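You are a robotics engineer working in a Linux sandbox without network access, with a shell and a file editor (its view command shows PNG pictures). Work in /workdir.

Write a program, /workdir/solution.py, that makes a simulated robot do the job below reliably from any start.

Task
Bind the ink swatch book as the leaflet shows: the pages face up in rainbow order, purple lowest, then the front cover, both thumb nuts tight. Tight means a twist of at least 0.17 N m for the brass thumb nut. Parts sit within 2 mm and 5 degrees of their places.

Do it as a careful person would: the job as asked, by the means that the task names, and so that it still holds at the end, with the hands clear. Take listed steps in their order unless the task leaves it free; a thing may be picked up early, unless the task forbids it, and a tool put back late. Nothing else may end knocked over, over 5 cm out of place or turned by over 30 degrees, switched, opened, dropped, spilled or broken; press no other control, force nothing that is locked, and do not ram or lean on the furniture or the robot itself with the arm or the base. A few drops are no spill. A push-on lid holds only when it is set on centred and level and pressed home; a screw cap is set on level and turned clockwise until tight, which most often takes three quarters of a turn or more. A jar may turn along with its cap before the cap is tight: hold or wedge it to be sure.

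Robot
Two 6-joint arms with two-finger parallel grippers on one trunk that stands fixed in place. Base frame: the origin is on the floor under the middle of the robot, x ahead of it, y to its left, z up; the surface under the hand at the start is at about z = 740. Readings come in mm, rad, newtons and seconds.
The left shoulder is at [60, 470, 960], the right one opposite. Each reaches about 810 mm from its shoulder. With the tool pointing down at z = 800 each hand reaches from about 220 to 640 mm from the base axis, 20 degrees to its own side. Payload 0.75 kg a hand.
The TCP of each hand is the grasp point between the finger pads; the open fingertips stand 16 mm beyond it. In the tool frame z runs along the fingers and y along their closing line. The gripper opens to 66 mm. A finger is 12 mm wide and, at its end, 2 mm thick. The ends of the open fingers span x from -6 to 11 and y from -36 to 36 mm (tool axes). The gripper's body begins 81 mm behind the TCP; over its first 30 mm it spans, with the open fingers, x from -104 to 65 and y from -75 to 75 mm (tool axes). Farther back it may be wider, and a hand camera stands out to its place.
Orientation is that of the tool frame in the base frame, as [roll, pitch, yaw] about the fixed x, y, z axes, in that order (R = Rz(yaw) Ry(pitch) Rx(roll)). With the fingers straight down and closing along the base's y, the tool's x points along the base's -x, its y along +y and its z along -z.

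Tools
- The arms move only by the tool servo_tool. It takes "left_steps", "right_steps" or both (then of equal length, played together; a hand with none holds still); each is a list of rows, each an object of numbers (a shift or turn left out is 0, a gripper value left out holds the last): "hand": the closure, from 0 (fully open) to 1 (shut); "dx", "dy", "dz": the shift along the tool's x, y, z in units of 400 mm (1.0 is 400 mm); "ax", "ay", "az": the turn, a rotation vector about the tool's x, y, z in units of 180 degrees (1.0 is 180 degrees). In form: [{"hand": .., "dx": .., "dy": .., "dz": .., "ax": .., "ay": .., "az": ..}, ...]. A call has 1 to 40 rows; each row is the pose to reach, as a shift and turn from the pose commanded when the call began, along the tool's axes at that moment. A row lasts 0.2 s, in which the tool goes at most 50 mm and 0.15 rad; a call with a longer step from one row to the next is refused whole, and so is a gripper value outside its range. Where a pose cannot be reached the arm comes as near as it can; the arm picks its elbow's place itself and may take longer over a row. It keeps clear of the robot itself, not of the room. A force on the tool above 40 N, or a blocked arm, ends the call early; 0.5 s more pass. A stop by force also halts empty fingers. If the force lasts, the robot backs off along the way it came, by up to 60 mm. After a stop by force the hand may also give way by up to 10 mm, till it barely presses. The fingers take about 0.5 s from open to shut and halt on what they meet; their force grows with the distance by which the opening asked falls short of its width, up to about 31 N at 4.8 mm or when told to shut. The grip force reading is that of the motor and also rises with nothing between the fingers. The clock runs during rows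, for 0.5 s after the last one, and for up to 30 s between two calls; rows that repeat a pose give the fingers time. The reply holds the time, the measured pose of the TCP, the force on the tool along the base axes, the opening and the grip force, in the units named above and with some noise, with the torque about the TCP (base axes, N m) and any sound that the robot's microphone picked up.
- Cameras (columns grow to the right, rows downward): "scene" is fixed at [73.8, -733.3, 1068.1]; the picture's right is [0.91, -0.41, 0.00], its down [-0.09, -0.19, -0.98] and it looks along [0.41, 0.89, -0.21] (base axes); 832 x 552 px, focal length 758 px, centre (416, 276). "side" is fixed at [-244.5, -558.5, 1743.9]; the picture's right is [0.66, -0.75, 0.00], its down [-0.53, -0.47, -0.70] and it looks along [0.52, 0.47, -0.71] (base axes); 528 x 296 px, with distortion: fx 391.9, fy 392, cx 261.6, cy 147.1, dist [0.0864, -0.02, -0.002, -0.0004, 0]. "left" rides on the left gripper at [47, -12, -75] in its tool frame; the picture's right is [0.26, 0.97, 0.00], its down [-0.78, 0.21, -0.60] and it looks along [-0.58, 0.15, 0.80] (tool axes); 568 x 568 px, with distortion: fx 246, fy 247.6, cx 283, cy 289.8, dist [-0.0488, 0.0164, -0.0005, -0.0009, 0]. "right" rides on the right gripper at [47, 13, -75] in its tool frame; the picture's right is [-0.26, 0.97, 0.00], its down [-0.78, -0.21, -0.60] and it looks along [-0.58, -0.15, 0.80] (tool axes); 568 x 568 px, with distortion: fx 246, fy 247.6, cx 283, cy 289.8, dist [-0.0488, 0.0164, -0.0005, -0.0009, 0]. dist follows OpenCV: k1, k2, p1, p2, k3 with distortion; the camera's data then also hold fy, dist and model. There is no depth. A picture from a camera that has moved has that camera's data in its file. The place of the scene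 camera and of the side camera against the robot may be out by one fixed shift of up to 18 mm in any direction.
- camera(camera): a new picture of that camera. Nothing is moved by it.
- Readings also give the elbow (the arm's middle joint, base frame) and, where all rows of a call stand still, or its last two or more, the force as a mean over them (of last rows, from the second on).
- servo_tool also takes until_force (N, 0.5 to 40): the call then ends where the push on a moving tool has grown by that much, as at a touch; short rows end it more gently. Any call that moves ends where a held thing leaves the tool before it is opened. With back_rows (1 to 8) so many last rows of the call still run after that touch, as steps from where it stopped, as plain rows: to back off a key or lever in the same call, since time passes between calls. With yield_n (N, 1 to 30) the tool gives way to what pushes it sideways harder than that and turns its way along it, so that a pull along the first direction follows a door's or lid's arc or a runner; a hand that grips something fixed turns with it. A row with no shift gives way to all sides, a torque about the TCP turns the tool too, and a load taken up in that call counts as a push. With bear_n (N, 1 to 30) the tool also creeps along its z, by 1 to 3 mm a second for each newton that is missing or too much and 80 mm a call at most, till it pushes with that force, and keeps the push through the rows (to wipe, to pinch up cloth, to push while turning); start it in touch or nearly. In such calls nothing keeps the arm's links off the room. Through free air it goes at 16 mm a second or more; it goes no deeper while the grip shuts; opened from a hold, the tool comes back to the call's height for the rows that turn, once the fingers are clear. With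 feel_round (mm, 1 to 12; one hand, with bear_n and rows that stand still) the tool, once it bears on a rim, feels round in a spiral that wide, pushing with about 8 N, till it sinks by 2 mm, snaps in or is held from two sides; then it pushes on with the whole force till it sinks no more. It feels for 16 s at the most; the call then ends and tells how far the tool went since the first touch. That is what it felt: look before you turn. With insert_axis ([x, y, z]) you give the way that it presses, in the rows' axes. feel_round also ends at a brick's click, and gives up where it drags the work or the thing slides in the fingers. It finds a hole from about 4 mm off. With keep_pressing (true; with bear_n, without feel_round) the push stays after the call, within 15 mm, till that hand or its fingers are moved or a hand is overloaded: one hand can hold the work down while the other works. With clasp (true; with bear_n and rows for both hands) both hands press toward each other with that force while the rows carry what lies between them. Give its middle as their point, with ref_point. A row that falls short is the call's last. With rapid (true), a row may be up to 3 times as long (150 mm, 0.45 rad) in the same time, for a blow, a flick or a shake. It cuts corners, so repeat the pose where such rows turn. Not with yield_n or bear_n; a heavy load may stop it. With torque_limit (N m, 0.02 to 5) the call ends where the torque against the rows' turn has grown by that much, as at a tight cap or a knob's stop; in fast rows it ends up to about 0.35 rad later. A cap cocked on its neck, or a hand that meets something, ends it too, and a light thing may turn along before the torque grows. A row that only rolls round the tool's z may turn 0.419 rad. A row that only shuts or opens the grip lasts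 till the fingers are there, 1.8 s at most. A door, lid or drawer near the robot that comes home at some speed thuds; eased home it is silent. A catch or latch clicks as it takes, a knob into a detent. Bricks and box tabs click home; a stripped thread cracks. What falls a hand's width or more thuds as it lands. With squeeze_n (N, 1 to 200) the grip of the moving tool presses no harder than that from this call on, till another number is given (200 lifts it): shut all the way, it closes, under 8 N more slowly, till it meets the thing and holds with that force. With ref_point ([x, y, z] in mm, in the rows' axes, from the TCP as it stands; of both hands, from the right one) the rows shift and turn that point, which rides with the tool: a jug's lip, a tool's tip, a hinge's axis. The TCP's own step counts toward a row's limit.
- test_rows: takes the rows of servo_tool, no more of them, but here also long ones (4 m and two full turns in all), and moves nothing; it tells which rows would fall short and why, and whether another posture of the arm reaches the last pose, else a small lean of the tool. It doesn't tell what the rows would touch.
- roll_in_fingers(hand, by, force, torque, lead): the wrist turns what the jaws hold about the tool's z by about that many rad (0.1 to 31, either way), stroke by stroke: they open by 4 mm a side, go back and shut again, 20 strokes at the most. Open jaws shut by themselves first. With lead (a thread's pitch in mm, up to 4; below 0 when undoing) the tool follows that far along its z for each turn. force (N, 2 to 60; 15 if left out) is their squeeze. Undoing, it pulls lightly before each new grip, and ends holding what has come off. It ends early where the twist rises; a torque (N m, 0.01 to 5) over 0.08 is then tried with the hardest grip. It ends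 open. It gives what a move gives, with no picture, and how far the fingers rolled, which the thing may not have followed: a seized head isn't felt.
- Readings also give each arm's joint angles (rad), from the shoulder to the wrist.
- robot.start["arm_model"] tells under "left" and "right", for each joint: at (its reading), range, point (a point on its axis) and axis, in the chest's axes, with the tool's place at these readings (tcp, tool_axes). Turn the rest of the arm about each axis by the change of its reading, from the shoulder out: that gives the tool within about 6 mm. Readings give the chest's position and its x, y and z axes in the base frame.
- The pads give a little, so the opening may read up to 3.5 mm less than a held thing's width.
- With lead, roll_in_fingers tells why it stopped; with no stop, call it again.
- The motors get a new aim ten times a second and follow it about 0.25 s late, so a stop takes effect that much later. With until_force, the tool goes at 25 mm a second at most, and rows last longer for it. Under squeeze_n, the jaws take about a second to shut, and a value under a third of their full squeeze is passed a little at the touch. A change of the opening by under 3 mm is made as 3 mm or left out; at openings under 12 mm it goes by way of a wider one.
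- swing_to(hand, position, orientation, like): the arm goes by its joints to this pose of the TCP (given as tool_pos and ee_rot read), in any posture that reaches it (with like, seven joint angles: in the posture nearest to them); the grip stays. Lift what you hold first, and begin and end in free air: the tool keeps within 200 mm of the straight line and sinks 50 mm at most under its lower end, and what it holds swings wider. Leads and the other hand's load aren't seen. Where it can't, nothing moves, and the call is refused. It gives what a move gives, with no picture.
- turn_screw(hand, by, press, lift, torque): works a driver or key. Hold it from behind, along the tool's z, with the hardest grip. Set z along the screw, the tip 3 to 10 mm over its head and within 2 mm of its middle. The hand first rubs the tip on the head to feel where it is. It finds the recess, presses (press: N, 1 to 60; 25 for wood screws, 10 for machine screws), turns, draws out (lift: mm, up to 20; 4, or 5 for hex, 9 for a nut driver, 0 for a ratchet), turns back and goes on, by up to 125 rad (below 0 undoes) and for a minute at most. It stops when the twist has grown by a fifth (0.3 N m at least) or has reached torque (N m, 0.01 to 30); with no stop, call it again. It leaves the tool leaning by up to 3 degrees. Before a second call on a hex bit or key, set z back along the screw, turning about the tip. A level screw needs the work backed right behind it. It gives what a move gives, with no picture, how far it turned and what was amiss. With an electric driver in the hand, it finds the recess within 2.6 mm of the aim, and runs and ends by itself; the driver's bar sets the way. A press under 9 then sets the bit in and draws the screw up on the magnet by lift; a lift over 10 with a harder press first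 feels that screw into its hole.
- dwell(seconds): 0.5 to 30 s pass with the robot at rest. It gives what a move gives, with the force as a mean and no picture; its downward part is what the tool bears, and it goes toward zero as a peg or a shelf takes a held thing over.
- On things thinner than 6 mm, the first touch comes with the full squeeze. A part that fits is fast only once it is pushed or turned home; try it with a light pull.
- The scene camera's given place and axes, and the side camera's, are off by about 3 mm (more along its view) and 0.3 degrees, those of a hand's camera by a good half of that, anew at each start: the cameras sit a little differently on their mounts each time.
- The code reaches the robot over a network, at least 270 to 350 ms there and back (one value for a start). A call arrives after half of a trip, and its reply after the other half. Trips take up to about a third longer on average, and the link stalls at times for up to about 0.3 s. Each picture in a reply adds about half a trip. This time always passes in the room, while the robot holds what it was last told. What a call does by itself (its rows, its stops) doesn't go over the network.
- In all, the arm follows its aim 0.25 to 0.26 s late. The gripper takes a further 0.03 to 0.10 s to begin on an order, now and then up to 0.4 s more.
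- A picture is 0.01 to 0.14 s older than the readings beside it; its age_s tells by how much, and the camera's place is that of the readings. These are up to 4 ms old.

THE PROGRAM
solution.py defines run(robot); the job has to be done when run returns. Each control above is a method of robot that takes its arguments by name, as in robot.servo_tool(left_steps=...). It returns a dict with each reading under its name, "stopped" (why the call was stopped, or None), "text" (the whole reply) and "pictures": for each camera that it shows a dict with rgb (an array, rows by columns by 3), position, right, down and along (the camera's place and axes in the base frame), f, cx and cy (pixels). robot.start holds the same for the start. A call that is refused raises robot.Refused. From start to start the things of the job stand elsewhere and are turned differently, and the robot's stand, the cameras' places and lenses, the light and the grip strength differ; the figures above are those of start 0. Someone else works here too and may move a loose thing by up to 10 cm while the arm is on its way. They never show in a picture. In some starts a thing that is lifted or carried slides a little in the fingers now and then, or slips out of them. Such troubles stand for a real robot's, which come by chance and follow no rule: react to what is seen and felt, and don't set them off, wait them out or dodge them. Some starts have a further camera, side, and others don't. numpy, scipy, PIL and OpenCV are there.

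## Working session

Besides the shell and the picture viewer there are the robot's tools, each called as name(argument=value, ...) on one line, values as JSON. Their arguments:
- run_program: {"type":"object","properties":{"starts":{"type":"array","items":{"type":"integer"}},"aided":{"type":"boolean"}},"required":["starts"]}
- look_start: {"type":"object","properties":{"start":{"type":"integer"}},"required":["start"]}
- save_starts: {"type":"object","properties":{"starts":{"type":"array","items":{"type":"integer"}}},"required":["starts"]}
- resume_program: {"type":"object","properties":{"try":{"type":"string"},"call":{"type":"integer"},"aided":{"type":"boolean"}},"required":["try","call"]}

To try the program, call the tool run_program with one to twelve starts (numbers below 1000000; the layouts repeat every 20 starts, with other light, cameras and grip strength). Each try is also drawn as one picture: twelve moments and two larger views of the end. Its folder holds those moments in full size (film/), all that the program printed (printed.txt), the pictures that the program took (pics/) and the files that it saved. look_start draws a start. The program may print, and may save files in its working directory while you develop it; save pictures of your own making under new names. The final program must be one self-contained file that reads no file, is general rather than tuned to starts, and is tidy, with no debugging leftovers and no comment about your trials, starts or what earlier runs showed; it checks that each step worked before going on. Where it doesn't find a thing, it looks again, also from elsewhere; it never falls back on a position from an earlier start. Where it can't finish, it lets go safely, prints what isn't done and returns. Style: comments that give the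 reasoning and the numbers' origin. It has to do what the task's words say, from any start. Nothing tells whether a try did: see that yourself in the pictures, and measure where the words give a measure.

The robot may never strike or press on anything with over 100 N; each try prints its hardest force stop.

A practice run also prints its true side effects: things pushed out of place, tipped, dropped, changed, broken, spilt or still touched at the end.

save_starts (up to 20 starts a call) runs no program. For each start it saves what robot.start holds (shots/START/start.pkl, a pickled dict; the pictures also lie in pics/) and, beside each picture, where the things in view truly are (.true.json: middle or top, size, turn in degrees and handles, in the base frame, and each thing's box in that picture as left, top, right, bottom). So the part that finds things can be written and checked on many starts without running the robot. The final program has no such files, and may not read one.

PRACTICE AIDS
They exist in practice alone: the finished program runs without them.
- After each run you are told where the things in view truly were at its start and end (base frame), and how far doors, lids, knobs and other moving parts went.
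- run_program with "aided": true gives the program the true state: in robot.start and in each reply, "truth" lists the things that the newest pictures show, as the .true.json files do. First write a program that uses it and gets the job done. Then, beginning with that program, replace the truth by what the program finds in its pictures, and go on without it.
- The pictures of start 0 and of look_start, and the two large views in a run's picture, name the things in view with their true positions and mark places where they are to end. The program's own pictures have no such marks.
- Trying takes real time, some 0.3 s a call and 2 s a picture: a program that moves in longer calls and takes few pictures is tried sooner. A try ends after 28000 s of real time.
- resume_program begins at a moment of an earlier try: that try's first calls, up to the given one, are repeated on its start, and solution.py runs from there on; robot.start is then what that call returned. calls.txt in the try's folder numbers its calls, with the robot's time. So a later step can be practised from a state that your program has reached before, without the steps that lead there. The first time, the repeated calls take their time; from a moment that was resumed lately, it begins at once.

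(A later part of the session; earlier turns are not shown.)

```bash
cd /workdir && ls && ls dev tmp runs && wc -l dev/*.py && cat build.sh
```

```text
__pycache__
build.sh
dev
pics
runs
shots
solution.py
start0
tmp
dev:
a_vision.py
b_arm.py
c_job.py
core.py
det.py
e1.py
e2.py
e3.py
e4.py
e5.py
geo.py
kin.py
lib0.py
truthfit.py
vis.py
x1.py
x2.py
xp.py
z_debug.py

runs:
002_start0
003_start1
004_start2
005_start1
006_start1
007_start1
008_start1
009_start1
009_start7
010_start1
011_start1
011_start18
011_start19
011_start2
011_start3
011_start4
011_start5
011_start7

tmp:
a.png
aims.py
an3.py
an5.py
an6.py
b.png
c.png
c.py
clean.py
cols.pkl
cols2.pkl
crop.py
d.py
dev_before_ctx3
f_left-1.png
f_left1.png
f_right-1.png
f_right1.png
fing.py
fing2.py
k1.py
loc.pkl
loc2.pkl
m0.png
m10.png
m4.png
mont.py
off.py
pics.py
pp.py
reach.py
sheet_left.png
sheet_right.png
sheet_scene.png
summ.py
survey1.pkl
t1.py
t2.py
t3.py
t_det.py
t_f.py
t_map.py
t_plan.py
t_v.py
tight.py
  468 dev/a_vision.py
  295 dev/b_arm.py
  451 dev/c_job.py
  184 dev/core.py
   46 dev/det.py
   22 dev/e1.py
   16 dev/e2.py
   21 dev/e3.py
   36 dev/e4.py
   40 dev/e5.py
   29 dev/geo.py
   22 dev/kin.py
   39 dev/lib0.py
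   28 dev/truthfit.py
   95 dev/vis.py
    5 dev/x1.py
   30 dev/x2.py
   19 dev/xp.py
   80 dev/z_debug.py
 1926 total
#!/bin/bash
cd /workdir
cat dev/a_vision.py dev/b_arm.py dev/c_job.py > tmp/clean.py
if [ "$1" = final ]; then cp tmp/clean.py solution.py; else cat tmp/clean.py dev/z_debug.py $1 > solution.py; fi
python3 -m py_compile solution.py && wc -l solution.py
```

```bash
cd /workdir && cat dev/b_arm.py
```

```text
# -------------------------------------------------------------------------------------- the arms
JOINTS = [0, 1, 3, 4, 5, 6]         # the third of the seven angles read is a dummy
WRIST = np.array([0., 0., -199.7])  # where the three wrist axes meet in the arm model
STRETCH, REACH = 606., 596.         # shoulder to wrist: with a straight elbow, and as far as is steady
LOWEST = 10 * DEG                   # the upper arm's least slope: its joint stops at 8.7 degrees
OPENING = 66.
# The command a joint swallows when it reverses: twice its friction over its stiffness.
PLAY = np.array([.007, .034, .017, .012, .014, .014])
BACK_OFF = 15.  # the run-up of an approach


class Trouble(Exception):
    """A step has failed."""


def jacobian(lines, point):
    """How a point moves and turns with turns about lines, each given as direction and place."""
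    return np.c_[np.cross(lines[:, 0], point - lines[:, 1]), lines[:, 0]].T


def lowest_tip(T, opening):
    ends = lattice((-TIP_HALF, TIP_HALF), (-opening / 2 - 2, opening / 2 + 2), [0]) + TIP
    return apply(T, ends)[:, 2].min()


class Arm:
    """Moves one arm by its joints. All poses are true ones unless they are called read."""

    def __init__(self, robot, side):
        self.robot, self.side = robot, side
        model = robot.start['arm_model'][side]
        chest = pose(robot.start['chest position'], axes(*robot.start['chest axes']))
        self.q0, self.range = np.array(model['at'])[JOINTS], np.array(model['range'])[JOINTS]
        self.T0 = chest @ pose(model['tcp'], axes(*model['tool_axes']))
        self.points = apply(chest, np.array(model['point'])[JOINTS])
        self.axes = unit(np.array(model['axis'])[JOINTS] @ chest[:3, :3].T)
        # The model is rounded; the last joint has to be a pure roll about the tool's z.
        self.sense = np.sign(self.axes[5] @ self.T0[:3, 2])
        self.axes[5], self.points[5] = self.sense * self.T0[:3, 2], self.T0[:3, 3]
        # Found by the map: six joint offsets, shift and tilt at the shoulder, turn of the camera.
        self.error = np.zeros(15)
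        self.lag = np.zeros(6)  # command less reading, at the end of an approach
        self.take(robot.start)
        self.aim = self.q.copy()
        # The camera sits a few mm off its given place, so it is placed by its view of the fingers.
        self.first = Picture(robot.start['pictures'][side])
        given = inv(self.read) @ self.first.given
        self.fitted_mount = inv(Fit(self.first, inv(given), finger_edges(), (14, 8, 4, 2, 2),
                                    (2.5, 2.5, 3., .003, .003, .003)).T)
        self.first.mask_fingers(self.fitted_mount, self.width)

    # Kinematics
    def chain(self, q):
        """The model's tool pose and the lines of its joints."""
        T, lines = np.eye(4), []
        for axis, point, angle in zip(self.axes, self.points, q - self.q0):
            lines.append((T[:3, :3] @ axis, apply(T, point)))
            T = T @ turn_about(point, axis * angle)
        return T @ self.T0, np.array(lines)

    def solve(self, T, q):
        """The model's joint angles for a pose, by damped Newton steps from q."""
        scale = np.array([1, 1, 1, 200, 200, 200.])
        for _ in range(80):
            now, lines = self.chain(q)
            miss, J = scale * gap(T, now), scale[:, None] * jacobian(lines, now[:3, 3])
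            if norm(miss) < 1e-3:
                break
            step = np.linalg.solve(J.T @ J + np.eye(6), J.T @ miss)
            q = q + step * min(1, 0.25 / np.abs(step).max())
            q[2] = max(q[2], 0.3)  # the elbow must not pass through straight, at 0.2
        return (q + np.pi) % (2 * np.pi) - np.pi

    def base(self):
        return pose(self.error[6:9]) @ turn_about(self.points[1], self.error[9:12])

    def shoulder(self):
        return self.points[1] + self.error[6:9]

    def mount(self):
        return pose(R=rot(self.error[12:])) @ self.fitted_mount

    def tool(self):
        return self.base() @ self.chain(self.q + self.error[:6])[0]

    def camera(self):
        return self.tool() @ self.mount()

    def joints(self, T):
        """The angles that the joints read when the tool is at T."""
        q = self.solve(inv(self.base()) @ T, self.q + self.error[:6]) - self.error[:6]
        return np.clip(q, *self.range.T)

    def heading(self, point):
        x, y, _ = self.shoulder() - point
        return np.arctan2(y, x)

    def spare(self, T):
        """How much farther from the shoulder the wrist could be than it is at these tool poses."""
        out = T[..., :3, 3] + T[..., :3, :3] @ WRIST - self.shoulder()
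        bend = LOWEST - self.error[1] - np.arcsin(unit(out)[..., 2])
        return np.minimum(REACH, STRETCH * np.cos(np.maximum(bend, 0))) - norm(out)

    def effort(self, T):
        """Rates tool poses: best with the arm bent and the camera on the shoulder's side."""
        back = self.shoulder() - T[..., :3, 3] - T[..., :3, :3] @ WRIST
        square = (unit(back[..., :2]) * unit(T[..., :2, 0])).sum(-1)
        spare = self.spare(T)
        return np.where((spare > 1) & (square > -0.9),  # the roll joint ends at 3.05 rad
                        0.2 * (1 - square) + np.maximum(1 - spare / 18, 0) ** 2, np.inf)

    def leaned(self, T, pivot, axis=None, spare=0.):
        """T, turned about a pivot just far enough toward the shoulder to come within reach."""
        if axis is None:
            axis = unit(np.cross(apply(T, WRIST) - pivot, self.shoulder() - pivot))
        for _ in range(8):
            rate = unit(apply(T, WRIST) - self.shoulder()) @ np.cross(axis, apply(T, WRIST) - pivot)
            T = turn_about(pivot, axis * np.clip(min(self.spare(T) - spare, 0) / rate, -.15, .15)) @ T
        return T

    # Moving
    def take(self, reply):
        """Keeps a reply's readings; the pose is read more finely than the joint angles."""
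        def reading(name):
            return np.array(reply[f'{self.side}_{name}'], float)
        self.read = pose(reading('tool_pos'), Rotation.from_euler('xyz', reading('ee_rot')).as_matrix())
        self.q = self.solve(self.read, reading('joint angles')[JOINTS])
        self.width, self.moment = reading('gripper_width'), reading('moment')

    def rows_to(self, a, b):
        """Joint angles from a to b in steps that a row may take: 50 mm, 0.15 rad, 0.419 of roll."""
        if np.array_equal(a[:5], b[:5]):
            rows = abs(b - a)[5] / 0.4
        else:
            way = [self.chain(q)[0] for q in np.linspace(a, b, 7)]
            steps = np.array([gap(A, B) for A, B in zip(way, way[1:])])
            rows = 6 * max(norm(steps[:, :3]).max() / 42, norm(steps[:, 3:]).max() / 0.13)
        return list(np.linspace(a, b, int(rows) + 2)[1:])

    def play(self, path, opening=None, **options):
        """Commands a path of joint angles; returns why it was stopped, or None."""
        path = [q for a, b in zip([self.aim, *path], path) for q in self.rows_to(a, b)]
        hand = {} if opening is None else {'hand': 1 - opening / OPENING}
        while path:
            origin = inv(self.chain(self.aim)[0])
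            steps = list(takewhile(lambda S: norm(rotvec(S)) < 2.7,  # less than half a turn in a call
                                   (origin @ self.chain(q)[0] for q in path[:40])))
            rows = [dict(zip(('dx', 'dy', 'dz', 'ax', 'ay', 'az'),
                             np.r_[S[:3, 3] / 400, rotvec(S) / np.pi].round(8).tolist()), **hand)
                    for S in steps]
            reply = self.robot.servo_tool(**{self.side + '_steps': rows}, **options)
            self.take(reply)
            if reply['stopped']:
                self.aim = self.q.copy()  # after a stop the command is the measured pose
                return reply['stopped']
            self.aim, path = path[len(steps) - 1], path[len(steps):]
        return None

    def move(self, path):
        """A path through free air: any stop means a touch, or a part lost from the fingers."""
        stopped = self.play(path)
        if stopped:
            raise Trouble(f'the {self.side} arm stopped: {stopped}')

    def ascent(self, level):
        """A path straight up to a level, if that is higher. It first takes up the joints' play."""
        high = raised(self.tool(), level - self.tool()[2, 3])
        if level < self.tool()[2, 3] + 3:
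            return []
        step = self.joints(self.leaned(high, high[:3, 3])) - self.q
        start = self.q + self.lag + PLAY * np.sign(step) * (np.abs(step) > 0.004)
        return [start + step * f for f in (0, .1, .3, .6, 1, 1)]

    def approach(self, T, tolerance=np.inf, points=(TIP,), onward=np.zeros(6)):
        """Comes down on T until these points of the tool miss their places by under tolerance.

        Friction holds each joint off its command, but by the same angle whenever it arrives from
        the same side. So the run is repeated with that lag added. Each joint arrives the way it
        is to go on: as given by onward, or else straight down. It then follows without delay.
        """
        q = self.joints(T)
        tool, lines = self.chain(q)
        back = np.linalg.solve(jacobian(lines, tool[:3, 3]), np.r_[BACK_OFF * UP, 0, 0, 0])
        free = (np.abs(back) < 0.004) & (np.abs(onward) > 0.004)
        kick = 1.4 * PLAY * np.where(free, -np.sign(onward), np.sign(back + 0.002))
        for _ in range(5):
            self.move(self.ascent(T[2, 3] + BACK_OFF) + [q + self.lag + back * b + kick * k for b, k in (
                (1, 1), (1, 1), (1, .5), (1, .1), (.6, 0), (.3, 0), (.12, 0), (0, 0), (0, 0))])
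            miss = norm((apply(self.tool(), points) - apply(T, points)) * (1, 1, 0.4)).max()
            self.lag += np.clip(q - self.q, -0.04, 0.04) * (1 if miss > 1.5 else 0.5)  # less is half chance
            if miss < tolerance:
                return
        if miss > tolerance + 2:
            raise Trouble(f'the {self.side} arm stays {miss:.1f} mm off its aim')

    def lower(self, depth):
        """Goes on straight down after an approach, and once more if friction holds it short."""
        level = self.tool()[2, 3] - depth
        for _ in range(2):
            step = self.joints(raised(self.tool(), -depth)) - self.q
            self.move([self.aim + step * f for f in (*np.linspace(0, 1, int(abs(depth) / 3) + 2)[1:], 1)])
            depth = self.tool()[2, 3] - level
            if depth < 1.5:
                break

    def shut(self, squeeze):
        self.play([self.aim] * 2, 0., squeeze_n=squeeze)

    def open(self, opening=OPENING):
        self.play([self.aim], opening)

    def picture(self):
        self.take(self.robot.dwell(seconds=0.5))  # pictures are older than readings: come to rest
        pic = Picture(self.robot.camera(camera=self.side)['pictures'][self.side])
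        pic.mask_fingers(self.mount(), self.width)
        return pic


# --------------------------------------------------------------------------------------- the map
class Map:
    """Where the parts lie, solved together with the errors of both arms.

    A part at rest is a level mark: x, y, z and yaw. Seen from several postures, the marks tell
    each arm's joint offsets, and with them the tool's place to a few tenths of a millimetre.
    """
    SPREAD = np.r_[[.05] * 6, [3.] * 3, [.005] * 3, [.003] * 3]  # of Arm.error, from the data sheet
    NOISE = np.diag(np.r_[[.3] * 3, [.003] * 3] ** 2)            # beyond a fit's own, at 120 mm

    def __init__(self, arms):
        self.arms = arms
        self.marks, self.sightings = [], []
        self.index, self.latest = {}, {}  # by name: the mark in force, and the pose last seen
        self.prior = []
        for arm in arms:  # however the joints are off, the TCP is within about 8 mm of its reading
            J = jacobian(arm.chain(arm.q)[1], arm.read[:3, 3])[:3]
            self.prior.append(np.diag(self.SPREAD ** -2) + np.pad(J.T @ J / 8 ** 2, (0, 9)))

    def mark(self, i):
        return flat(self.marks[i][:3], self.marks[i][3])

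    def place(self, name):
        return self.latest[name] if tilt_of(self.latest[name]) > 4 * DEG else self.mark(self.index[name])

    def forget(self, name):
        self.index.pop(name, None)

    def add(self, arm, fits):
        """Enters the fits of one picture. A part off its mark by 3 % of its distance has been moved."""
        entries = {}
        self.sightings.append((arm, arm.q, entries))
        fresh = [name for name in fits if name not in self.index]
        for again in (False, True):
            for name in fresh:
                T = arm.camera() @ fits[name].T
                self.index[name] = len(self.marks)
                self.marks.append(np.r_[T[:3, 3], yaw_of(T)])
            entries.update({name: (self.index[name], fit) for name, fit in fits.items()})
            for _ in range(8):
                if not fits or (again and not fresh) or self.improve() < 0.1:
                    break
            self.latest.update({name: arm.camera() @ fit.T for name, fit in fits.items()})
            misses = {name: gap(self.latest[name], self.mark(self.index[name])) for name in fits}
            fresh = [name for name, miss in misses.items()
                     if norm(miss * (1, 1, 1, 0, 0, 50)) > 0.03 * norm(fits[name].T[:3, 3])]

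    def improve(self):
        """One robust Gauss-Newton step for all unknowns; returns how far it moved the marks."""
        size = 30 + 4 * len(self.marks)
        H, g = np.eye(size) * 1e-9, np.zeros(size)
        for k, arm in enumerate(self.arms):
            own = slice(15 * k, 15 * k + 15)
            H[own, own] += self.prior[k]
            g[own] -= self.prior[k] @ arm.error
        for arm, q, entries in self.sightings:
            tool, lines = arm.chain(q + arm.error[:6])
            lines = np.r_[lines, [(axis, arm.points[1]) for axis in np.eye(3)],
                          [(axis, tool[:3, 3]) for axis in tool[:3, :3].T]]
            camera = arm.base() @ tool @ arm.mount()
            for i, fit in entries.values():
                seen = camera @ fit.T
                miss, turn = gap(seen, self.mark(i)), np.kron(np.eye(2), seen[:3, :3])
                W = np.linalg.inv(turn @ fit.cov @ turn.T + self.NOISE * (norm(fit.T[:3, 3]) / 120) ** 4)
                W /= 1 + miss @ W @ miss / 12  # wrong fits and moved parts count for little
                J = jacobian(lines, seen[:3, 3])
                J = np.c_[J[:, :6], np.eye(6)[:, :3], J[:, 6:], -np.eye(6)[:, [0, 1, 2, 5]]]
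                at = np.r_[15 * self.arms.index(arm) + np.arange(15), 30 + 4 * i + np.arange(4)]
                H[np.ix_(at, at)] += J.T @ W @ J
                g[at] -= J.T @ W @ miss
        step = np.linalg.solve(H, g)
        for arm, change in zip(self.arms, step[:30].reshape(2, 15)):
            arm.error += change
        self.marks = list(self.marks + step[30:].reshape(-1, 4))
        return np.abs(step[30:]).max()
```

```bash
cd /workdir && sed -n 1,420p dev/c_job.py
```

```text
# ------------------------------------------------------------------------------------- the grips
DOWN = pose(R=np.diag([1., -1., -1.]))
NUT_WAIST = -UP * NUT_GRIP_H / 2                       # the middle of the knurl
NUT_SEAT = np.array([2.8, 0., TIP[2] - NUT_GRIP_H / 2])  # its place in the tool: amid the pads
NUT_OPENING = 44.
BODY = lattice((45, 65), range(-75, 76, 15), [-81])  # the corner of the gripper that a lean lowers


def page_grip(side, along, lean, slant):
    """The tool's pose in a page's frame, pinching its long edges; the rest is narrower than the page.

    The grip's place along the page, its lean about the closing line and a slight slant across the
    page all bring the wrist nearer to the shoulder. The finger ends reach 1.5 mm under the page.
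    """
    R = rot((0, slant, 0)) @ rot(UP * side * np.pi / 2) @ DOWN[:3, :3] @ rot((0, -lean, 0))
    depth = THICK + 1.5 + 16 * abs(slant) - TIP_HALF * np.sin(abs(lean))
    return pose((0, along, -depth), R) @ pose(-TIP)


# At a slant of 9 degrees the lower finger comes down to the board.
CHOICES = lattice((1, -1), range(-52, 53, 4), range(-12, 37, 3), (0, -5, 5, -9, 9)) * (1, 1, DEG, DEG)
GRIPS = np.array([page_grip(*choice) for choice in CHOICES])
AWKWARD = ((CHOICES[:, 1:] / (45, 28 * DEG, 7 * DEG)) ** 2).sum(1)
OUTLINE = box(-32, HALF_X, -HALF_Y, HALF_Y, ANY, 6)[:, :3]  # of a page with its tab
# A page may be laid on a rest askew and off its middle, as long as the rest bears its centre.
ON_REST = [(flat(rot(UP * turn) @ (0, shift, 0), turn), 0.8 + abs(turn) + abs(shift) / 40)
           for turn, shift in lattice(np.array([0, -20, 20]) * DEG, (0, -12, 12))]


def nut_grip(arm, top, turn=0., lean=0.):
    """The tool's pose round a nut, leaning by at least lean, or as far as a well bent arm needs."""
    waist = top + NUT_WAIST
    T = flat(waist, arm.heading(waist) - turn) @ DOWN @ pose(R=rot((0, -lean, 0))) @ pose(-NUT_SEAT)
    return arm.leaned(T, waist, T[:3, 1], spare=11.)


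def lean_of(T):
    return np.pi - tilt_of(T)


def footprint(T, width, opening):
    """Points under the fingers' ends on their way from an opening to a width, for any tool poses."""
    side = np.linspace(width / 2 + 2, opening / 2 + 4, 3)
    return apply_all(T, lattice((-8, 0, 8), np.r_[side, -side], [0]) + TIP)


# --------------------------------------------------------------------------------------- the job
CLEAR = 100.  # TCP over the board while travelling: posts 49, fingers and nut 22, the arm's sag 16
SQUEEZE = 12.  # holds a page firmly; a harder pinch levers it out of level
TWIST = 0.27   # well over the 0.17 N m asked, as the reading holds 0.04 of friction, and noise
SEARCH = [(0, 0), (-40, 130), (-40, -130), (-90, 0), (50, 0), (0, 250), (0, -250), (50, 130), (50, -130),
          (-130, 190), (-130, -190), (-160, 60), (-160, -60)]
RETRIES = [(0, 0), (1.3, 0), (-1.3, 0), (0, 1.3), (0, -1.3), (0, 0)]  # aims round the posts


class Job:
    def __init__(self, robot):
        self.arms = [Arm(robot, side) for side in ('left', 'right')]
        self.map = Map(self.arms)
        self.rests = {}        # by name, the mark where each page was found: its rest
        self.stack = []        # names of the pages on the posts
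        self.nuts = []         # where loose nuts were seen
        self.out = set(self.arms)  # arms that are not parked
        self.briefed = set()   # arms that have seen the book from close by
        self.load = None       # (arm, name, its pose in the tool, where it came from)
        for arm in self.arms:
            self.enter(arm, arm.first)

    # What is known
    def board(self):
        tops = [self.map.marks[i][2] for i in self.rests.values()]
        return np.median(tops) - PAGE_TOP if tops else BOARD_Z

    def middle(self):
        if 'book' in self.map.index:
            return self.book()[:3, 3]
        places = ([self.map.marks[i][:3] for i in self.rests.values()]
                  or [arm.first.given[:3, 3] for arm in self.arms])
        return np.r_[(np.min(places, 0) + np.max(places, 0))[:2] / 2, self.board() + BOOK_TOP]

    def book(self, height=0.):
        x, y, _, yaw = self.map.marks[self.map.index['book']]
        return flat((x, y, self.board() + BOOK_TOP + height), yaw)

    def pages(self):
        return {name: self.map.place(name) for name in ORDER if name in self.map.index}

    def ground(self, points, lifted):
        """How high the board, or what lies on it, comes at these points, once a part is lifted."""
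        boxes = [(self.book(THICK * len(self.stack)), 31, 70)]
        boxes += [(pose(self.post(hole)), 8, 8) for hole in HOLES]
        boxes += [(raised(self.map.mark(i), -THICK), 10, 30) for i in self.rests.values()]
        boxes += [(pose(nut), NUT_R, NUT_R) for nut in self.nuts]
        for name, T in self.pages().items():
            if name != lifted:
                boxes += [(T, HALF_X, HALF_Y)] + [(T @ pose((-28, y, 0)), 4, 9) for y in [TAB[name]] if y]
        height = np.full(points.shape[:-1], self.board())
        for T, *half in boxes:
            over = (np.abs(apply(inv(T), points)[..., :2]) < np.add(half, 1.5)).all(-1)
            height[over] = np.maximum(height[over], T[2, 3])
        return height

    def nearest_arm(self, point):
        return min(self.arms, key=lambda arm: norm(arm.shoulder() - point))

    # Looking
    def enter(self, arm, pic, expected=None, book=False):
        """Puts the parts at rest in a picture on the map, and returns their names."""
        camera = arm.camera()
        fits = find_pages(pic, camera, self.board())
        fits.pop(self.load and self.load[1], None)
        if expected and expected[0] not in fits:
            fits[expected[0]] = track_page(pic, inv(camera) @ expected[1], expected[0])
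        if book and 'book' in self.map.index:
            fits['book'] = track_book(pic, inv(camera) @ self.book())
        if book and not fits.get('book'):
            fits['book'] = find_book(pic, camera, self.board(), self.middle()[:2])
        fits = {name: fit for name, fit in fits.items() if fit}
        self.map.add(arm, fits)
        for name in fits.keys() - {'book'}:
            rest = self.rests.setdefault(name, self.map.index[name])
            if norm(gap(self.map.mark(rest), self.map.place(name)) * (1, 1, 1, 0, 0, 100)) < 25:
                self.rests[name] = self.map.index[name]  # a better look at it
        return set(fits)

    def view(self, arm, point, distance=120., turn=0.):
        T = flat(point, arm.heading(point) - turn) @ DOWN @ pose((0, 0, -distance))
        self.travel(arm, arm.leaned(T, point, spare=5.))
        return arm.picture()

    def search(self, what, spots, found):
        """Looks at the given spots and then all over the board, until found(arm, picture)."""
        for turn in (0., 0.9):
            for k in range(-len(spots), len(SEARCH)):
                spot = spots[k] if k < 0 else self.middle() + (*SEARCH[k], 0)
                arm = self.nearest_arm(spot)
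                if found(arm, self.view(arm, spot, turn=turn * arm.sense)):
                    return
        raise Trouble(f'{what} is nowhere to be seen')

    def study_book(self, arm):
        """Two close looks from different sides: at the bare posts, or at the page on top."""
        top = self.stack and (self.stack[-1], self.book(THICK * len(self.stack)))
        good = 0
        for turn in (0., 0.8, -0.8, 0.4):
            pic = self.view(arm, self.book()[:3, 3], 85., turn * arm.sense)
            good += (top[0] if top else 'book') in self.enter(arm, pic, top, book=not top)
            if good == 2:
                self.briefed.add(arm)
                return
        raise Trouble('the book cannot be made out')

    # Moving
    def travel(self, arm, T):
        """Goes to a pose by way of the clear height, once the other arm is out of the way."""
        for other in self.out - {arm}:
            self.park(other)
        self.out.add(arm)
        level = self.board() + CLEAR

        def above(T):
            T = raised(T, max(level - T[2, 3], 0))
            return arm.joints(arm.leaned(T, T[:3, 3]))
        arm.move(arm.ascent(level - 25) + [above(arm.tool()), above(T)] + [arm.joints(T)] * 2)

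    def park(self, arm):
        """In front of its own shoulder, well over anything on the table."""
        spot = arm.shoulder() * (1, 0.85, 1) + (280, 0, 0)
        high = raised(arm.tool(), max(self.board() + 170 - arm.tool()[2, 3], 0))
        arm.move(arm.ascent(self.board() + 75) + [arm.joints(arm.leaned(high, high[:3, 3])),
                                                  arm.joints(flat(spot, arm.heading(spot)) @ DOWN)])
        self.out.discard(arm)

    def come_down(self, arm, T, opening, lifted):
        """Approaches a pose next to the work, then sinks the last 4 mm, or as far as there is room."""
        floor = self.ground(footprint(T, arm.width, opening), lifted).max()
        T = raised(T, max(floor - lowest_tip(T, arm.width), 0))
        arm.approach(raised(T, 4), 1.)
        arm.lower(arm.tool()[2, 3] - T[2, 3])

    # Handling any part
    def grasp(self, arm, name, part, T, width):
        """Shuts the fingers at T on a part lying at the pose part, and lifts it."""
        self.come_down(arm, T, width, name)
        arm.shut(SQUEEZE)
        self.map.forget(name)
        if abs(arm.width - width) > 3.5:
            raise Trouble(f'the grip on the {name} part reads {arm.width} mm')
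        self.load = (arm, name, inv(T) @ part, part)
        arm.move(arm.ascent(T[2, 3] + 45))
        self.check_load()

    def check_load(self):
        """Measures how the part sits in the fingers now; returns its pose in the base frame."""
        arm, name, held, source = self.load
        pic = arm.picture()
        if arm.width < 15:
            raise Trouble(f'the {name} part has slipped out')
        guess = inv(arm.mount()) @ held
        fit = track_nut(pic, guess, 4., 3.) if name == 'nut' else track_held_page(pic, guess, name)
        if not fit:
            raise Trouble(f'the {name} part cannot be made out in the fingers')
        held = arm.mount() @ fit.T
        self.load = (arm, name, held, source)
        self.enter(arm, pic)
        return arm.tool() @ held

    def carrying(self, part):
        """The tool pose that puts the held part at this pose, tipped a little if reach needs it."""
        arm, _, held, _ = self.load
        return arm.leaned(part @ inv(held), part[:3, 3])

    def slide_on(self, height, holes, place):
        """Lowers the held part until the post tips are 4 mm up its holes.

        place() is the pose over the post tips; it is asked anew because each look refines the map.
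        A hole catches its post from about 2 mm off. After a miss the aim is shifted by turns.
        """
        arm = self.load[0]
        self.travel(arm, self.carrying(raised(place(), height + 35)))
        for aside in RETRIES:
            aim = pose((*aside, height))
            arm.approach(self.carrying(raised(aim @ place(), 13)))
            self.check_load()
            arm.approach(self.carrying(raised(aim @ place(), 2.5)), 0.55, apply(self.load[2], holes))
            tips = place()[2, 3]
            arm.lower(apply(arm.tool() @ self.load[2], holes)[:, 2].max() - tips + 7)
            if apply(self.check_load(), holes)[:, 2].max() < tips - 3.5:
                return
        raise Trouble(f'the {self.load[1]} part does not go on')

    def put_down(self, part):
        """Lays the held part at a pose, or lets it go just above where it would not get there level."""
        arm = self.load[0]
        T = self.carrying(raised(part, 1))
        self.travel(arm, raised(T, 45))
        arm.approach(raised(T, 20))
        self.come_down(arm, T, OPENING, None)
        self.release()

    def release(self, opening=OPENING):
        arm, self.load = self.load[0], None
        arm.open(opening)

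    def recover(self):
        """After a failed step: a part still in the fingers goes back where it came from."""
        if self.load and self.load[0].width > 15:
            try:
                self.put_down(self.load[3])
            except Trouble as trouble:
                print('Could not lay the part back:', trouble)
        self.load = None
        self.briefed.clear()
        for arm in self.out:
            arm.open()

    def persist(self, step, *args):
        """Repeats a step, which starts from whatever it sees, until it reports its goal reached."""
        for _ in range(8):
            try:
                if step(*args):
                    return
            except Trouble as trouble:
                print('Trying again:', trouble)
                self.recover()
        raise Trouble('it failed again and again')

    # The pages
    def grip_costs(self, name, page):
        """By arm and grip, how awkward it is to take a page from a pose or lay it there."""
        T = page @ GRIPS
        blocked = self.ground(footprint(T, 2 * HALF_X, OPENING), name).max(1) - (page[2, 3] - THICK)
        # Where the finger ends cannot pass under the page, they have to stand square on the ground.
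        cost = 3 * np.clip(blocked - 1.5, 0, 3) + (blocked > -4) * 10 * (CHOICES[:, 2] ** 2 + abs(CHOICES[:, 3]))
        body = apply_all(T, BODY)
        cost[(body[..., 2] - self.ground(body, name)).min(1) < 8] = np.inf
        if TAB[name] is not None:
            cost[np.abs(CHOICES[:, 1] - TAB[name]) < 20] = np.inf
        return np.array([cost + arm.effort(T) for arm in self.arms])

    def plan(self, name, page):
        """Arm, grip and, if the posts are too far for a handy grip, a rest to hand the page over on."""
        take = AWKWARD + self.grip_costs(name, page)
        thread = 2 * np.array([arm.effort(self.book(POST_H + THICK) @ GRIPS) for arm in self.arms])
        cost, stop = take + thread, None
        for (offset, toll), rest in product(ON_REST, map(self.map.mark, self.rests.values())):
            there = rest @ offset
            free = self.ground(apply(there, OUTLINE), name).max() < there[2, 3] - 1.5
            if free and take.min() / 2 + toll < cost.min():  # a mere hand-over needs less care: half
                lay = self.grip_costs(name, there)
                via = (take + lay) / 2 + toll + (AWKWARD + lay + thread).min()
                if via.min() < cost.min():
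                    cost, stop = via, there
        if cost.min() == np.inf:
            raise Trouble(f'the {name} page is out of reach')
        a, g = np.unravel_index(cost.argmin(), cost.shape)
        return self.arms[a], GRIPS[g], stop

    def bind(self, name):
        """Brings a page one stage nearer to the stack; True once it is seen lying there."""
        seat = (name, self.book(THICK * (len(self.stack) + 1)))
        if name not in self.map.index:
            spots = [self.map.latest[name][:3, 3]] if name in self.map.latest else []
            self.search(f'the {name} page', spots, lambda arm, pic: name in self.enter(arm, pic))
        page = self.map.place(name)
        # The holes have 0.8 mm of play; a page that is 2.5 mm off is not on the posts.
        if norm(apply(page, HOLES) - apply(seat[1], HOLES)).max() < 2.5:
            self.stack.append(name)
            return True
        arm, grip, stop = self.plan(name, page)
        if stop is None and arm not in self.briefed:
            self.study_book(arm)
            page = self.map.place(name)
        self.travel(arm, arm.leaned(raised(page @ grip, 45), page[:3, 3]))
        arm.approach(arm.leaned(raised(page @ grip, 22), page[:3, 3]))
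        if name not in self.enter(arm, arm.picture(), (name, page)):
            self.map.forget(name)
            return False
        page, planned = self.map.place(name), page
        if norm(apply(page, HOLES) - apply(planned, HOLES)).max() > 12:
            return False
        self.grasp(arm, name, page, arm.leaned(page @ grip, page[:3, 3]), 2 * HALF_X)
        if stop is not None:
            self.put_down(stop)
            seat = (name, stop)
        else:
            self.slide_on(THICK, HOLES - UP * THICK, lambda: self.book(POST_H))
            # The finger ends would land on the stack before the page does: it drops the last bit.
            room = min(lowest_tip(arm.tool(), arm.width), (arm.tool() @ self.load[2])[2, 3] - THICK)
            arm.lower(room - (seat[1][2, 3] - THICK) - 1.2)
            self.release()
        arm.move(arm.ascent(arm.tool()[2, 3] + 45))
        self.enter(arm, arm.picture(), seat)
        return False

    # The nuts
    def post(self, hole, height=POST_H):
        return apply(self.book(height), hole)

    def seat(self, hole):
        """Where a nut's top is when it is screwed home; it starts 6.5 mm higher."""
        return self.post(hole, THICK * len(ORDER) + NUT_H)

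    def nut_on(self, arm, hole):
        """Where the top of the nut on this post is seen, or None."""
        pic = arm.picture()
        fit = track_nut(pic, inv(arm.camera()) @ pose(self.seat(hole) + 3.5 * UP), 3., 4.)
        return fit and (arm.camera() @ fit.T)[:3, 3]

    def spot_nuts(self, arm, pic):
        self.enter(arm, pic)
        found = [(arm.camera() @ fit.T)[:3, 3] for fit in find_nuts(pic, arm.camera(), self.board())]
        self.nuts = [nut for nut in found if nut[2] < self.board() + NUT_H + 8]
        return self.nuts

    def fetch_nut(self, arm, hole):
        tip = self.post(hole)
        self.search('a loose nut', self.nuts[:1], self.spot_nuts)
        nut = min(self.nuts, key=lambda nut: norm(nut - tip))
        self.nuts = [other for other in self.nuts if other is not nut]
        lean = lean_of(nut_grip(arm, tip + NUT_H * UP))
        turn = min(np.array([0, 1, -1, 2, -2, 3, -3]) * 0.45, key=lambda turn: self.ground(
            footprint(nut_grip(arm, nut, turn, lean), 2 * NUT_R, NUT_OPENING), None).max())
        self.travel(arm, raised(nut_grip(arm, nut, turn, lean), 50))
        arm.open(NUT_OPENING)
        arm.approach(raised(nut_grip(arm, nut, turn, lean), 24))
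        pic = arm.picture()
        self.enter(arm, pic)
        fit = track_nut(pic, inv(arm.camera()) @ pose(nut))
        if not fit:
            self.nuts = [nut]
            raise Trouble('the nut is no longer where it was')
        nut = (arm.camera() @ fit.T)[:3, 3]
        self.grasp(arm, 'nut', flat(nut, arm.heading(nut) - turn), nut_grip(arm, nut, turn, lean), 2 * NUT_R)
        self.slide_on(NUT_H, [-UP * NUT_H], lambda: flat(self.post(hole), arm.heading(tip)))
        self.release(NUT_OPENING)

    def stroke(self, arm, top):
        """The tool poses of one clockwise stroke round a post, slow enough to stop in time.

        Where the tool has to lean to get there, it swings round the post's axis for as far as
        the lean has to grow by 3.5 degrees at most, which the pads give way to.
        """
        lean = lean_of(nut_grip(arm, top))
        half = min(np.arccos(lean / (lean + 3.5 * DEG)), 52 * DEG)
        return [nut_grip(arm, top, turn) for turn in np.arange(-half, half, 0.05)]

    def tighten(self, arm, path):
        """Turns on in small steps, reading the twist at rest after each; True once it is enough."""
        for q in path:
            arm.move([q] * 3)
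            if arm.moment[2] > TWIST:
                return True
        return False

    def screw(self, arm, hole):
        """Turns the nut down, 1 mm a turn, in strokes; True once it has taken the full twist."""
        axis = self.seat(hole) + 2 * UP  # the fingers keep 7 mm clear of the cover
        arm.open(NUT_OPENING)
        home, turned = False, 0.
        while turned < 10 * 2 * np.pi:  # 6.5 turns are due
            poses = self.stroke(arm, axis)
            path = np.array([arm.joints(T) for T in poses])
            arm.approach(poses[0], 1., onward=path[6] - path[0])
            turned += 0.05 * len(path)
            top = self.nut_on(arm, hole)
            if top is None:
                raise Trouble('the nut is not to be seen on its post')
            axis[:2] += 0.6 * (top - axis)[:2]
            if norm((apply(arm.tool(), NUT_SEAT) - top)[:2]) > 2:
                continue
            arm.shut(2 * SQUEEZE if home else SQUEEZE)
            if abs(arm.width - 2 * NUT_R) > 3.5:
                raise Trouble('the fingers have missed the nut')
            path = path[1:] + arm.aim - path[0]
            tight = home and self.tighten(arm, path)
            stopped = home or arm.play(path, torque_limit=0.15)
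            arm.open(NUT_OPENING)
```

```bash
cd /workdir && sed -n 420,460p dev/c_job.py; cat dev/z_debug.py; cat dev/x2.py dev/x1.py
```

```text
            arm.open(NUT_OPENING)
            if tight:
                return True
            home = stopped and top[2] < self.seat(hole)[2] + 1.5
        return False

    def fasten(self, hole):
        """Sets a nut on a post unless one is there, and screws it home; True once it is tight."""
        arm = self.nearest_arm(self.post(hole))
        self.travel(arm, raised(nut_grip(arm, self.post(hole)), 50))
        if self.nut_on(arm, hole) is None:
            self.fetch_nut(arm, hole)
            return False
        tight = self.screw(arm, hole)
        arm.move(arm.ascent(self.seat(hole)[2] + 40))
        top = self.nut_on(arm, hole)
        return tight and top is not None and top[2] < self.seat(hole)[2] + 1.2


def run(robot):
    job = Job(robot)
    left = [f'the {name} page' for name in ORDER[:-1]] + ['the cover', 'one nut', 'the other nut']
    try:
        job.search('the book', [], lambda arm, pic: 'book' in job.enter(arm, pic, book=True))
        for step, what in [(job.bind, name) for name in ORDER] + [(job.fasten, hole) for hole in HOLES]:
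            job.persist(step, what)
            print('Done:', left.pop(0))
    except (Trouble, robot.Refused) as trouble:
        print(f'Giving up on {left[0]}: {trouble}. Not done:', ', '.join(left))
        job.recover()
    for arm in job.arms:
        job.park(arm)


# ---- development logging (not part of the final program)
import pickle, time, traceback, sys
np.set_printoptions(precision=2, suppress=True, linewidth=200)
LOG = []; _f = open('dbg.txt', 'w'); _t = [0.]; _job = []
def dbg(*a): print(f'[{_t[0]:6.1f}]', *a, file=_f, flush=True)
def six(T): return f'{T[:3,3]} yaw {np.degrees(yaw_of(T)):.1f} tilt {np.degrees(rotvec(T @ pose(R=rot(-UP*yaw_of(T)))))[:2]}'
class Spy:
    def __init__(s, robot): s.r = robot; s.start = robot.start; s.Refused = robot.Refused; s.n = 0
    def __getattr__(s, name):
        def call(**k):
            s.n += 1
            try: r = getattr(s.r, name)(**k)
            except Exception as e: dbg('REFUSED', name, e); raise
            _t[0] = r.get('time_s', _t[0]); LOG.append((s.n, name, k, {a: b for a, b in r.items() if a != 'pictures'}))
            extra = [l for l in r['text'].split('\n') if l and not l.startswith(('left', 'right', 'chest', 'time_s', 'picture'))]
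            if name == 'camera': dbg(f'   #{s.n} picture', k['camera'])
            elif r.get('stopped') or extra: dbg(f'   #{s.n}', name, extra)
            return r
        return call
def wrap(cls, name, before=None, after=None):
    f = getattr(cls, name)
    def g(self, *a, **k):
        if before: before(self, *a, **k)
        r = f(self, *a, **k)
        if after: after(self, r, *a, **k)
        return r
    setattr(cls, name, g)
def F(arm): r = LOG[-1][3]; return f"#{LOG[-1][0]} F {r.get(arm.side+'_ft_force')} M {r.get(arm.side+'_moment')} w {arm.width} g {r.get(arm.side+'_grip_force')}"
_n = [0]
wrap(Arm, 'approach', lambda s, *a, **k: _n.__setitem__(0, len(LOG)),
     lambda s, r, T, *a, **k: dbg('  approach', s.side, T[:3,3], 'x', len(LOG)-_n[0], 'miss', gap(s.tool(), T)*[1,1,1,57,57,57], 'lag', s.lag*1e3, F(s)))
wrap(Arm, 'lower', lambda s, *a, **k: setattr(s, '_T', s.tool()), lambda s, r, d, **k: dbg(f'  lower {d:.1f} went', gap(s.tool(), s._T)*[1,1,1,57,57,57], F(s)))
wrap(Arm, 'shut', lambda s, *a, **k: setattr(s, '_T', s.tool()), lambda s, r, *a: dbg('  shut went', gap(s.tool(), s._T)*[1,1,1,57,57,57], F(s)))
wrap(Arm, 'open', lambda s, *a, **k: setattr(s, '_T', s.tool()), lambda s, r, *a: dbg('  open went', gap(s.tool(), s._T)*[1,1,1,57,57,57], F(s)))
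wrap(Arm, 'play', None, lambda s, r, *a, **k: ('torque_limit' in k or sys._getframe(3).f_code.co_name == 'tighten') and dbg('  stroke', r and r[:20], s.tool()[:3,3], 'q-aim', (s.q-s.aim)*1e3, F(s)))
def _added(s, r, arm, fits):
    dbg('    saw', ' '.join(f"{n}({f.share:.2f},{gap(s.latest[n], s.mark(s.index[n]))[:3].round(1)})" for n, f in fits.items()), '| marks', len(s.marks))
wrap(Map, 'add', None, _added)
wrap(Job, 'check_load', lambda s: setattr(s, '_H', s.load[2]), lambda s, r: dbg('  held', six(r), 'slip', gap(inv(s._H) @ s.load[2], np.eye(4))*[1,1,1,57,57,57]))
wrap(Job, 'bind', lambda s, n: dbg('BIND', n, n in s.map.index and six(s.map.place(n)), 'book', six(s.book())))
wrap(Job, 'fasten', lambda s, h: dbg('FASTEN', h, s.post(h)))
wrap(Job, 'nut_on', None, lambda s, r, arm, hole: dbg('  nut_on', r is not None and (r - s.seat(hole), 'in tool', apply(inv(arm.tool()), r + NUT_WAIST) - NUT_SEAT)))
wrap(Job, 'spot_nuts', None, lambda s, r, *a: dbg('  nuts', r))
wrap(Job, 'recover', lambda s: dbg('RECOVER', traceback.format_exc().strip().split('\n')[-1]))
wrap(Job, 'plan', None, lambda s, r, *a: dbg('  plan', r[0].side, CHOICES[np.abs(GRIPS-r[1]).sum((1,2)).argmin()]*[1,1,57.3,57.3], 'relay', r[2] is not None and six(r[2])))
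wrap(Job, '__init__', None, lambda s, r, *a: _job.append(s))
from types import SimpleNamespace as NS
def checkpoint(j):
    ix = j.arms.index
    st = dict(arms=[{k: v for k, v in a.__dict__.items() if k not in ('robot', 'first')} for a in j.arms],
              map={**{k: v for k, v in j.map.__dict__.items() if k != 'arms'},
                   'sightings': [(ix(a), q, {n: (i, NS(T=f.T, cov=f.cov)) for n, (i, f) in e.items()}) for a, q, e in j.map.sightings]},
              job={k: ({ix(a) for a in v} if k in ('out', 'briefed') else v) for k, v in j.__dict__.items() if k not in ('arms', 'map', 'load')})
    n = LOG[-1][0] if LOG else 0
    pickle.dump(st, open(f'state{n}.pkl', 'wb')); dbg('CHECKPOINT', n)
def restore(robot, run, n):
    import glob
    st = pickle.load(open(glob.glob(f'/workdir/runs/{run}_*/state{n}.pkl')[0], 'rb')); j = Job.__new__(Job); j.arms = []; robot.n = n
    for d in st['arms']:
        a = Arm.__new__(Arm); a.__dict__.update(d, robot=robot); j.arms.append(a)
    j.map = Map.__new__(Map); j.map.__dict__.update(st['map'], arms=j.arms)
    j.map.sightings = [(j.arms[a], q, e) for a, q, e in j.map.sightings]
    j.__dict__.update({k: ({j.arms[a] for a in v} if k in ('out', 'briefed') else v) for k, v in st['job'].items()}, load=None)
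    _job.append(j); return j
wrap(Job, 'bind', lambda s, n: n in s.map.index and checkpoint(s))
wrap(Job, 'fasten', lambda s, h: checkpoint(s))
_run = run
def run(robot):
    t0 = time.time()
    try: _run(Spy(robot))
    except Exception: dbg(traceback.format_exc()); raise
    finally:
        j = _job[0]
        for a in j.arms: dbg(a.side, np.degrees(a.error[:6]), a.error[6:9], np.degrees(a.error[9:]))
        dbg('rests', {n: j.map.marks[i][:3].round(1).tolist() for n, i in j.rests.items()})
        dbg('real', time.time()-t0, 'calls', len(LOG))
        pickle.dump(LOG, open('log.pkl', 'wb'))
        for a in j.arms: a.robot = None; a.first = None
def _run(robot):
    job = Job(robot); arm = job.arms[0]
    job.park(job.arms[1]); job.out = {arm}
    def st(tag, q0): dbg(tag, 'dq', (arm.q - q0) * 1e3, 'tip', apply(arm.tool(), TIP) - apply(arm.chain(q0 + arm.error[:6])[0], TIP) - arm.error[6:9], 'aim-q', (arm.aim - arm.q) * 1e3, F(arm))
    def dw(q0, secs):
        for s in secs:
            arm.take(robot.dwell(seconds=s)); st(f'  dwell {s}', q0)
    for spot in ((434, 175, 880), (510, 85, 860)):
        T = flat(spot, arm.heading(np.array(spot))) @ DOWN
        T = arm.leaned(T, T[:3, 3])
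        arm.move([arm.joints(raised(T, 40))]); arm.approach(T, 0.7)
        q0 = arm.q.copy(); dbg('q', q0); dw(q0, (.5, .5, 1, 2, 4, 8))
        for rel in (0.010, 0.02):
            arm.approach(T); q0 = arm.q.copy()
            q = arm.joints(T); tool, lines = arm.chain(q)
            back = np.linalg.solve(jacobian(lines, tool[:3, 3]), np.r_[BACK_OFF * UP, 0, 0, 0])
            kick = PLAY * np.sign(back + 0.003)
            r = 0.35 * kick; r[1] = -rel
            arm.move([arm.aim + r]); st(f'relax {rel}', q0); dw(q0, (1, 2, 4))
            base = arm.aim.copy()
            for k in range(3):
                arm.shut(12); st('  shut', q0)
                arm.move([base + np.eye(6)[5] * 0.7]); st('  roll', q0)
                arm.open(40); st('  open', q0)
                arm.move([base - np.eye(6)[5] * 0.7]); st('  back', q0)
        # joint by joint: slow ramps out and back to see the dead band
        arm.approach(T); arm.take(robot.dwell(seconds=3)); q0 = arm.q.copy(); base = arm.aim.copy()
        for j in (0, 3, 4):
            for d in (.02, .03, .026, .022, .018, .014, .010, .005, 0, -.01, -.02, 0):
                arm.move([base + np.eye(6)[j] * d]); dbg(f'joint {j} cmd {d*1e3:.0f} q {(arm.q - q0)[j]*1e3:.1f}', F(arm))
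def _stop(self, arm, hole): raise SystemExit
def _fasten(self, hole):
    checkpoint(self)
    arm = self.nearest_arm(self.post(hole)); self.fetch_nut(arm, hole); checkpoint(self); return True
Job.fasten = _fasten
```

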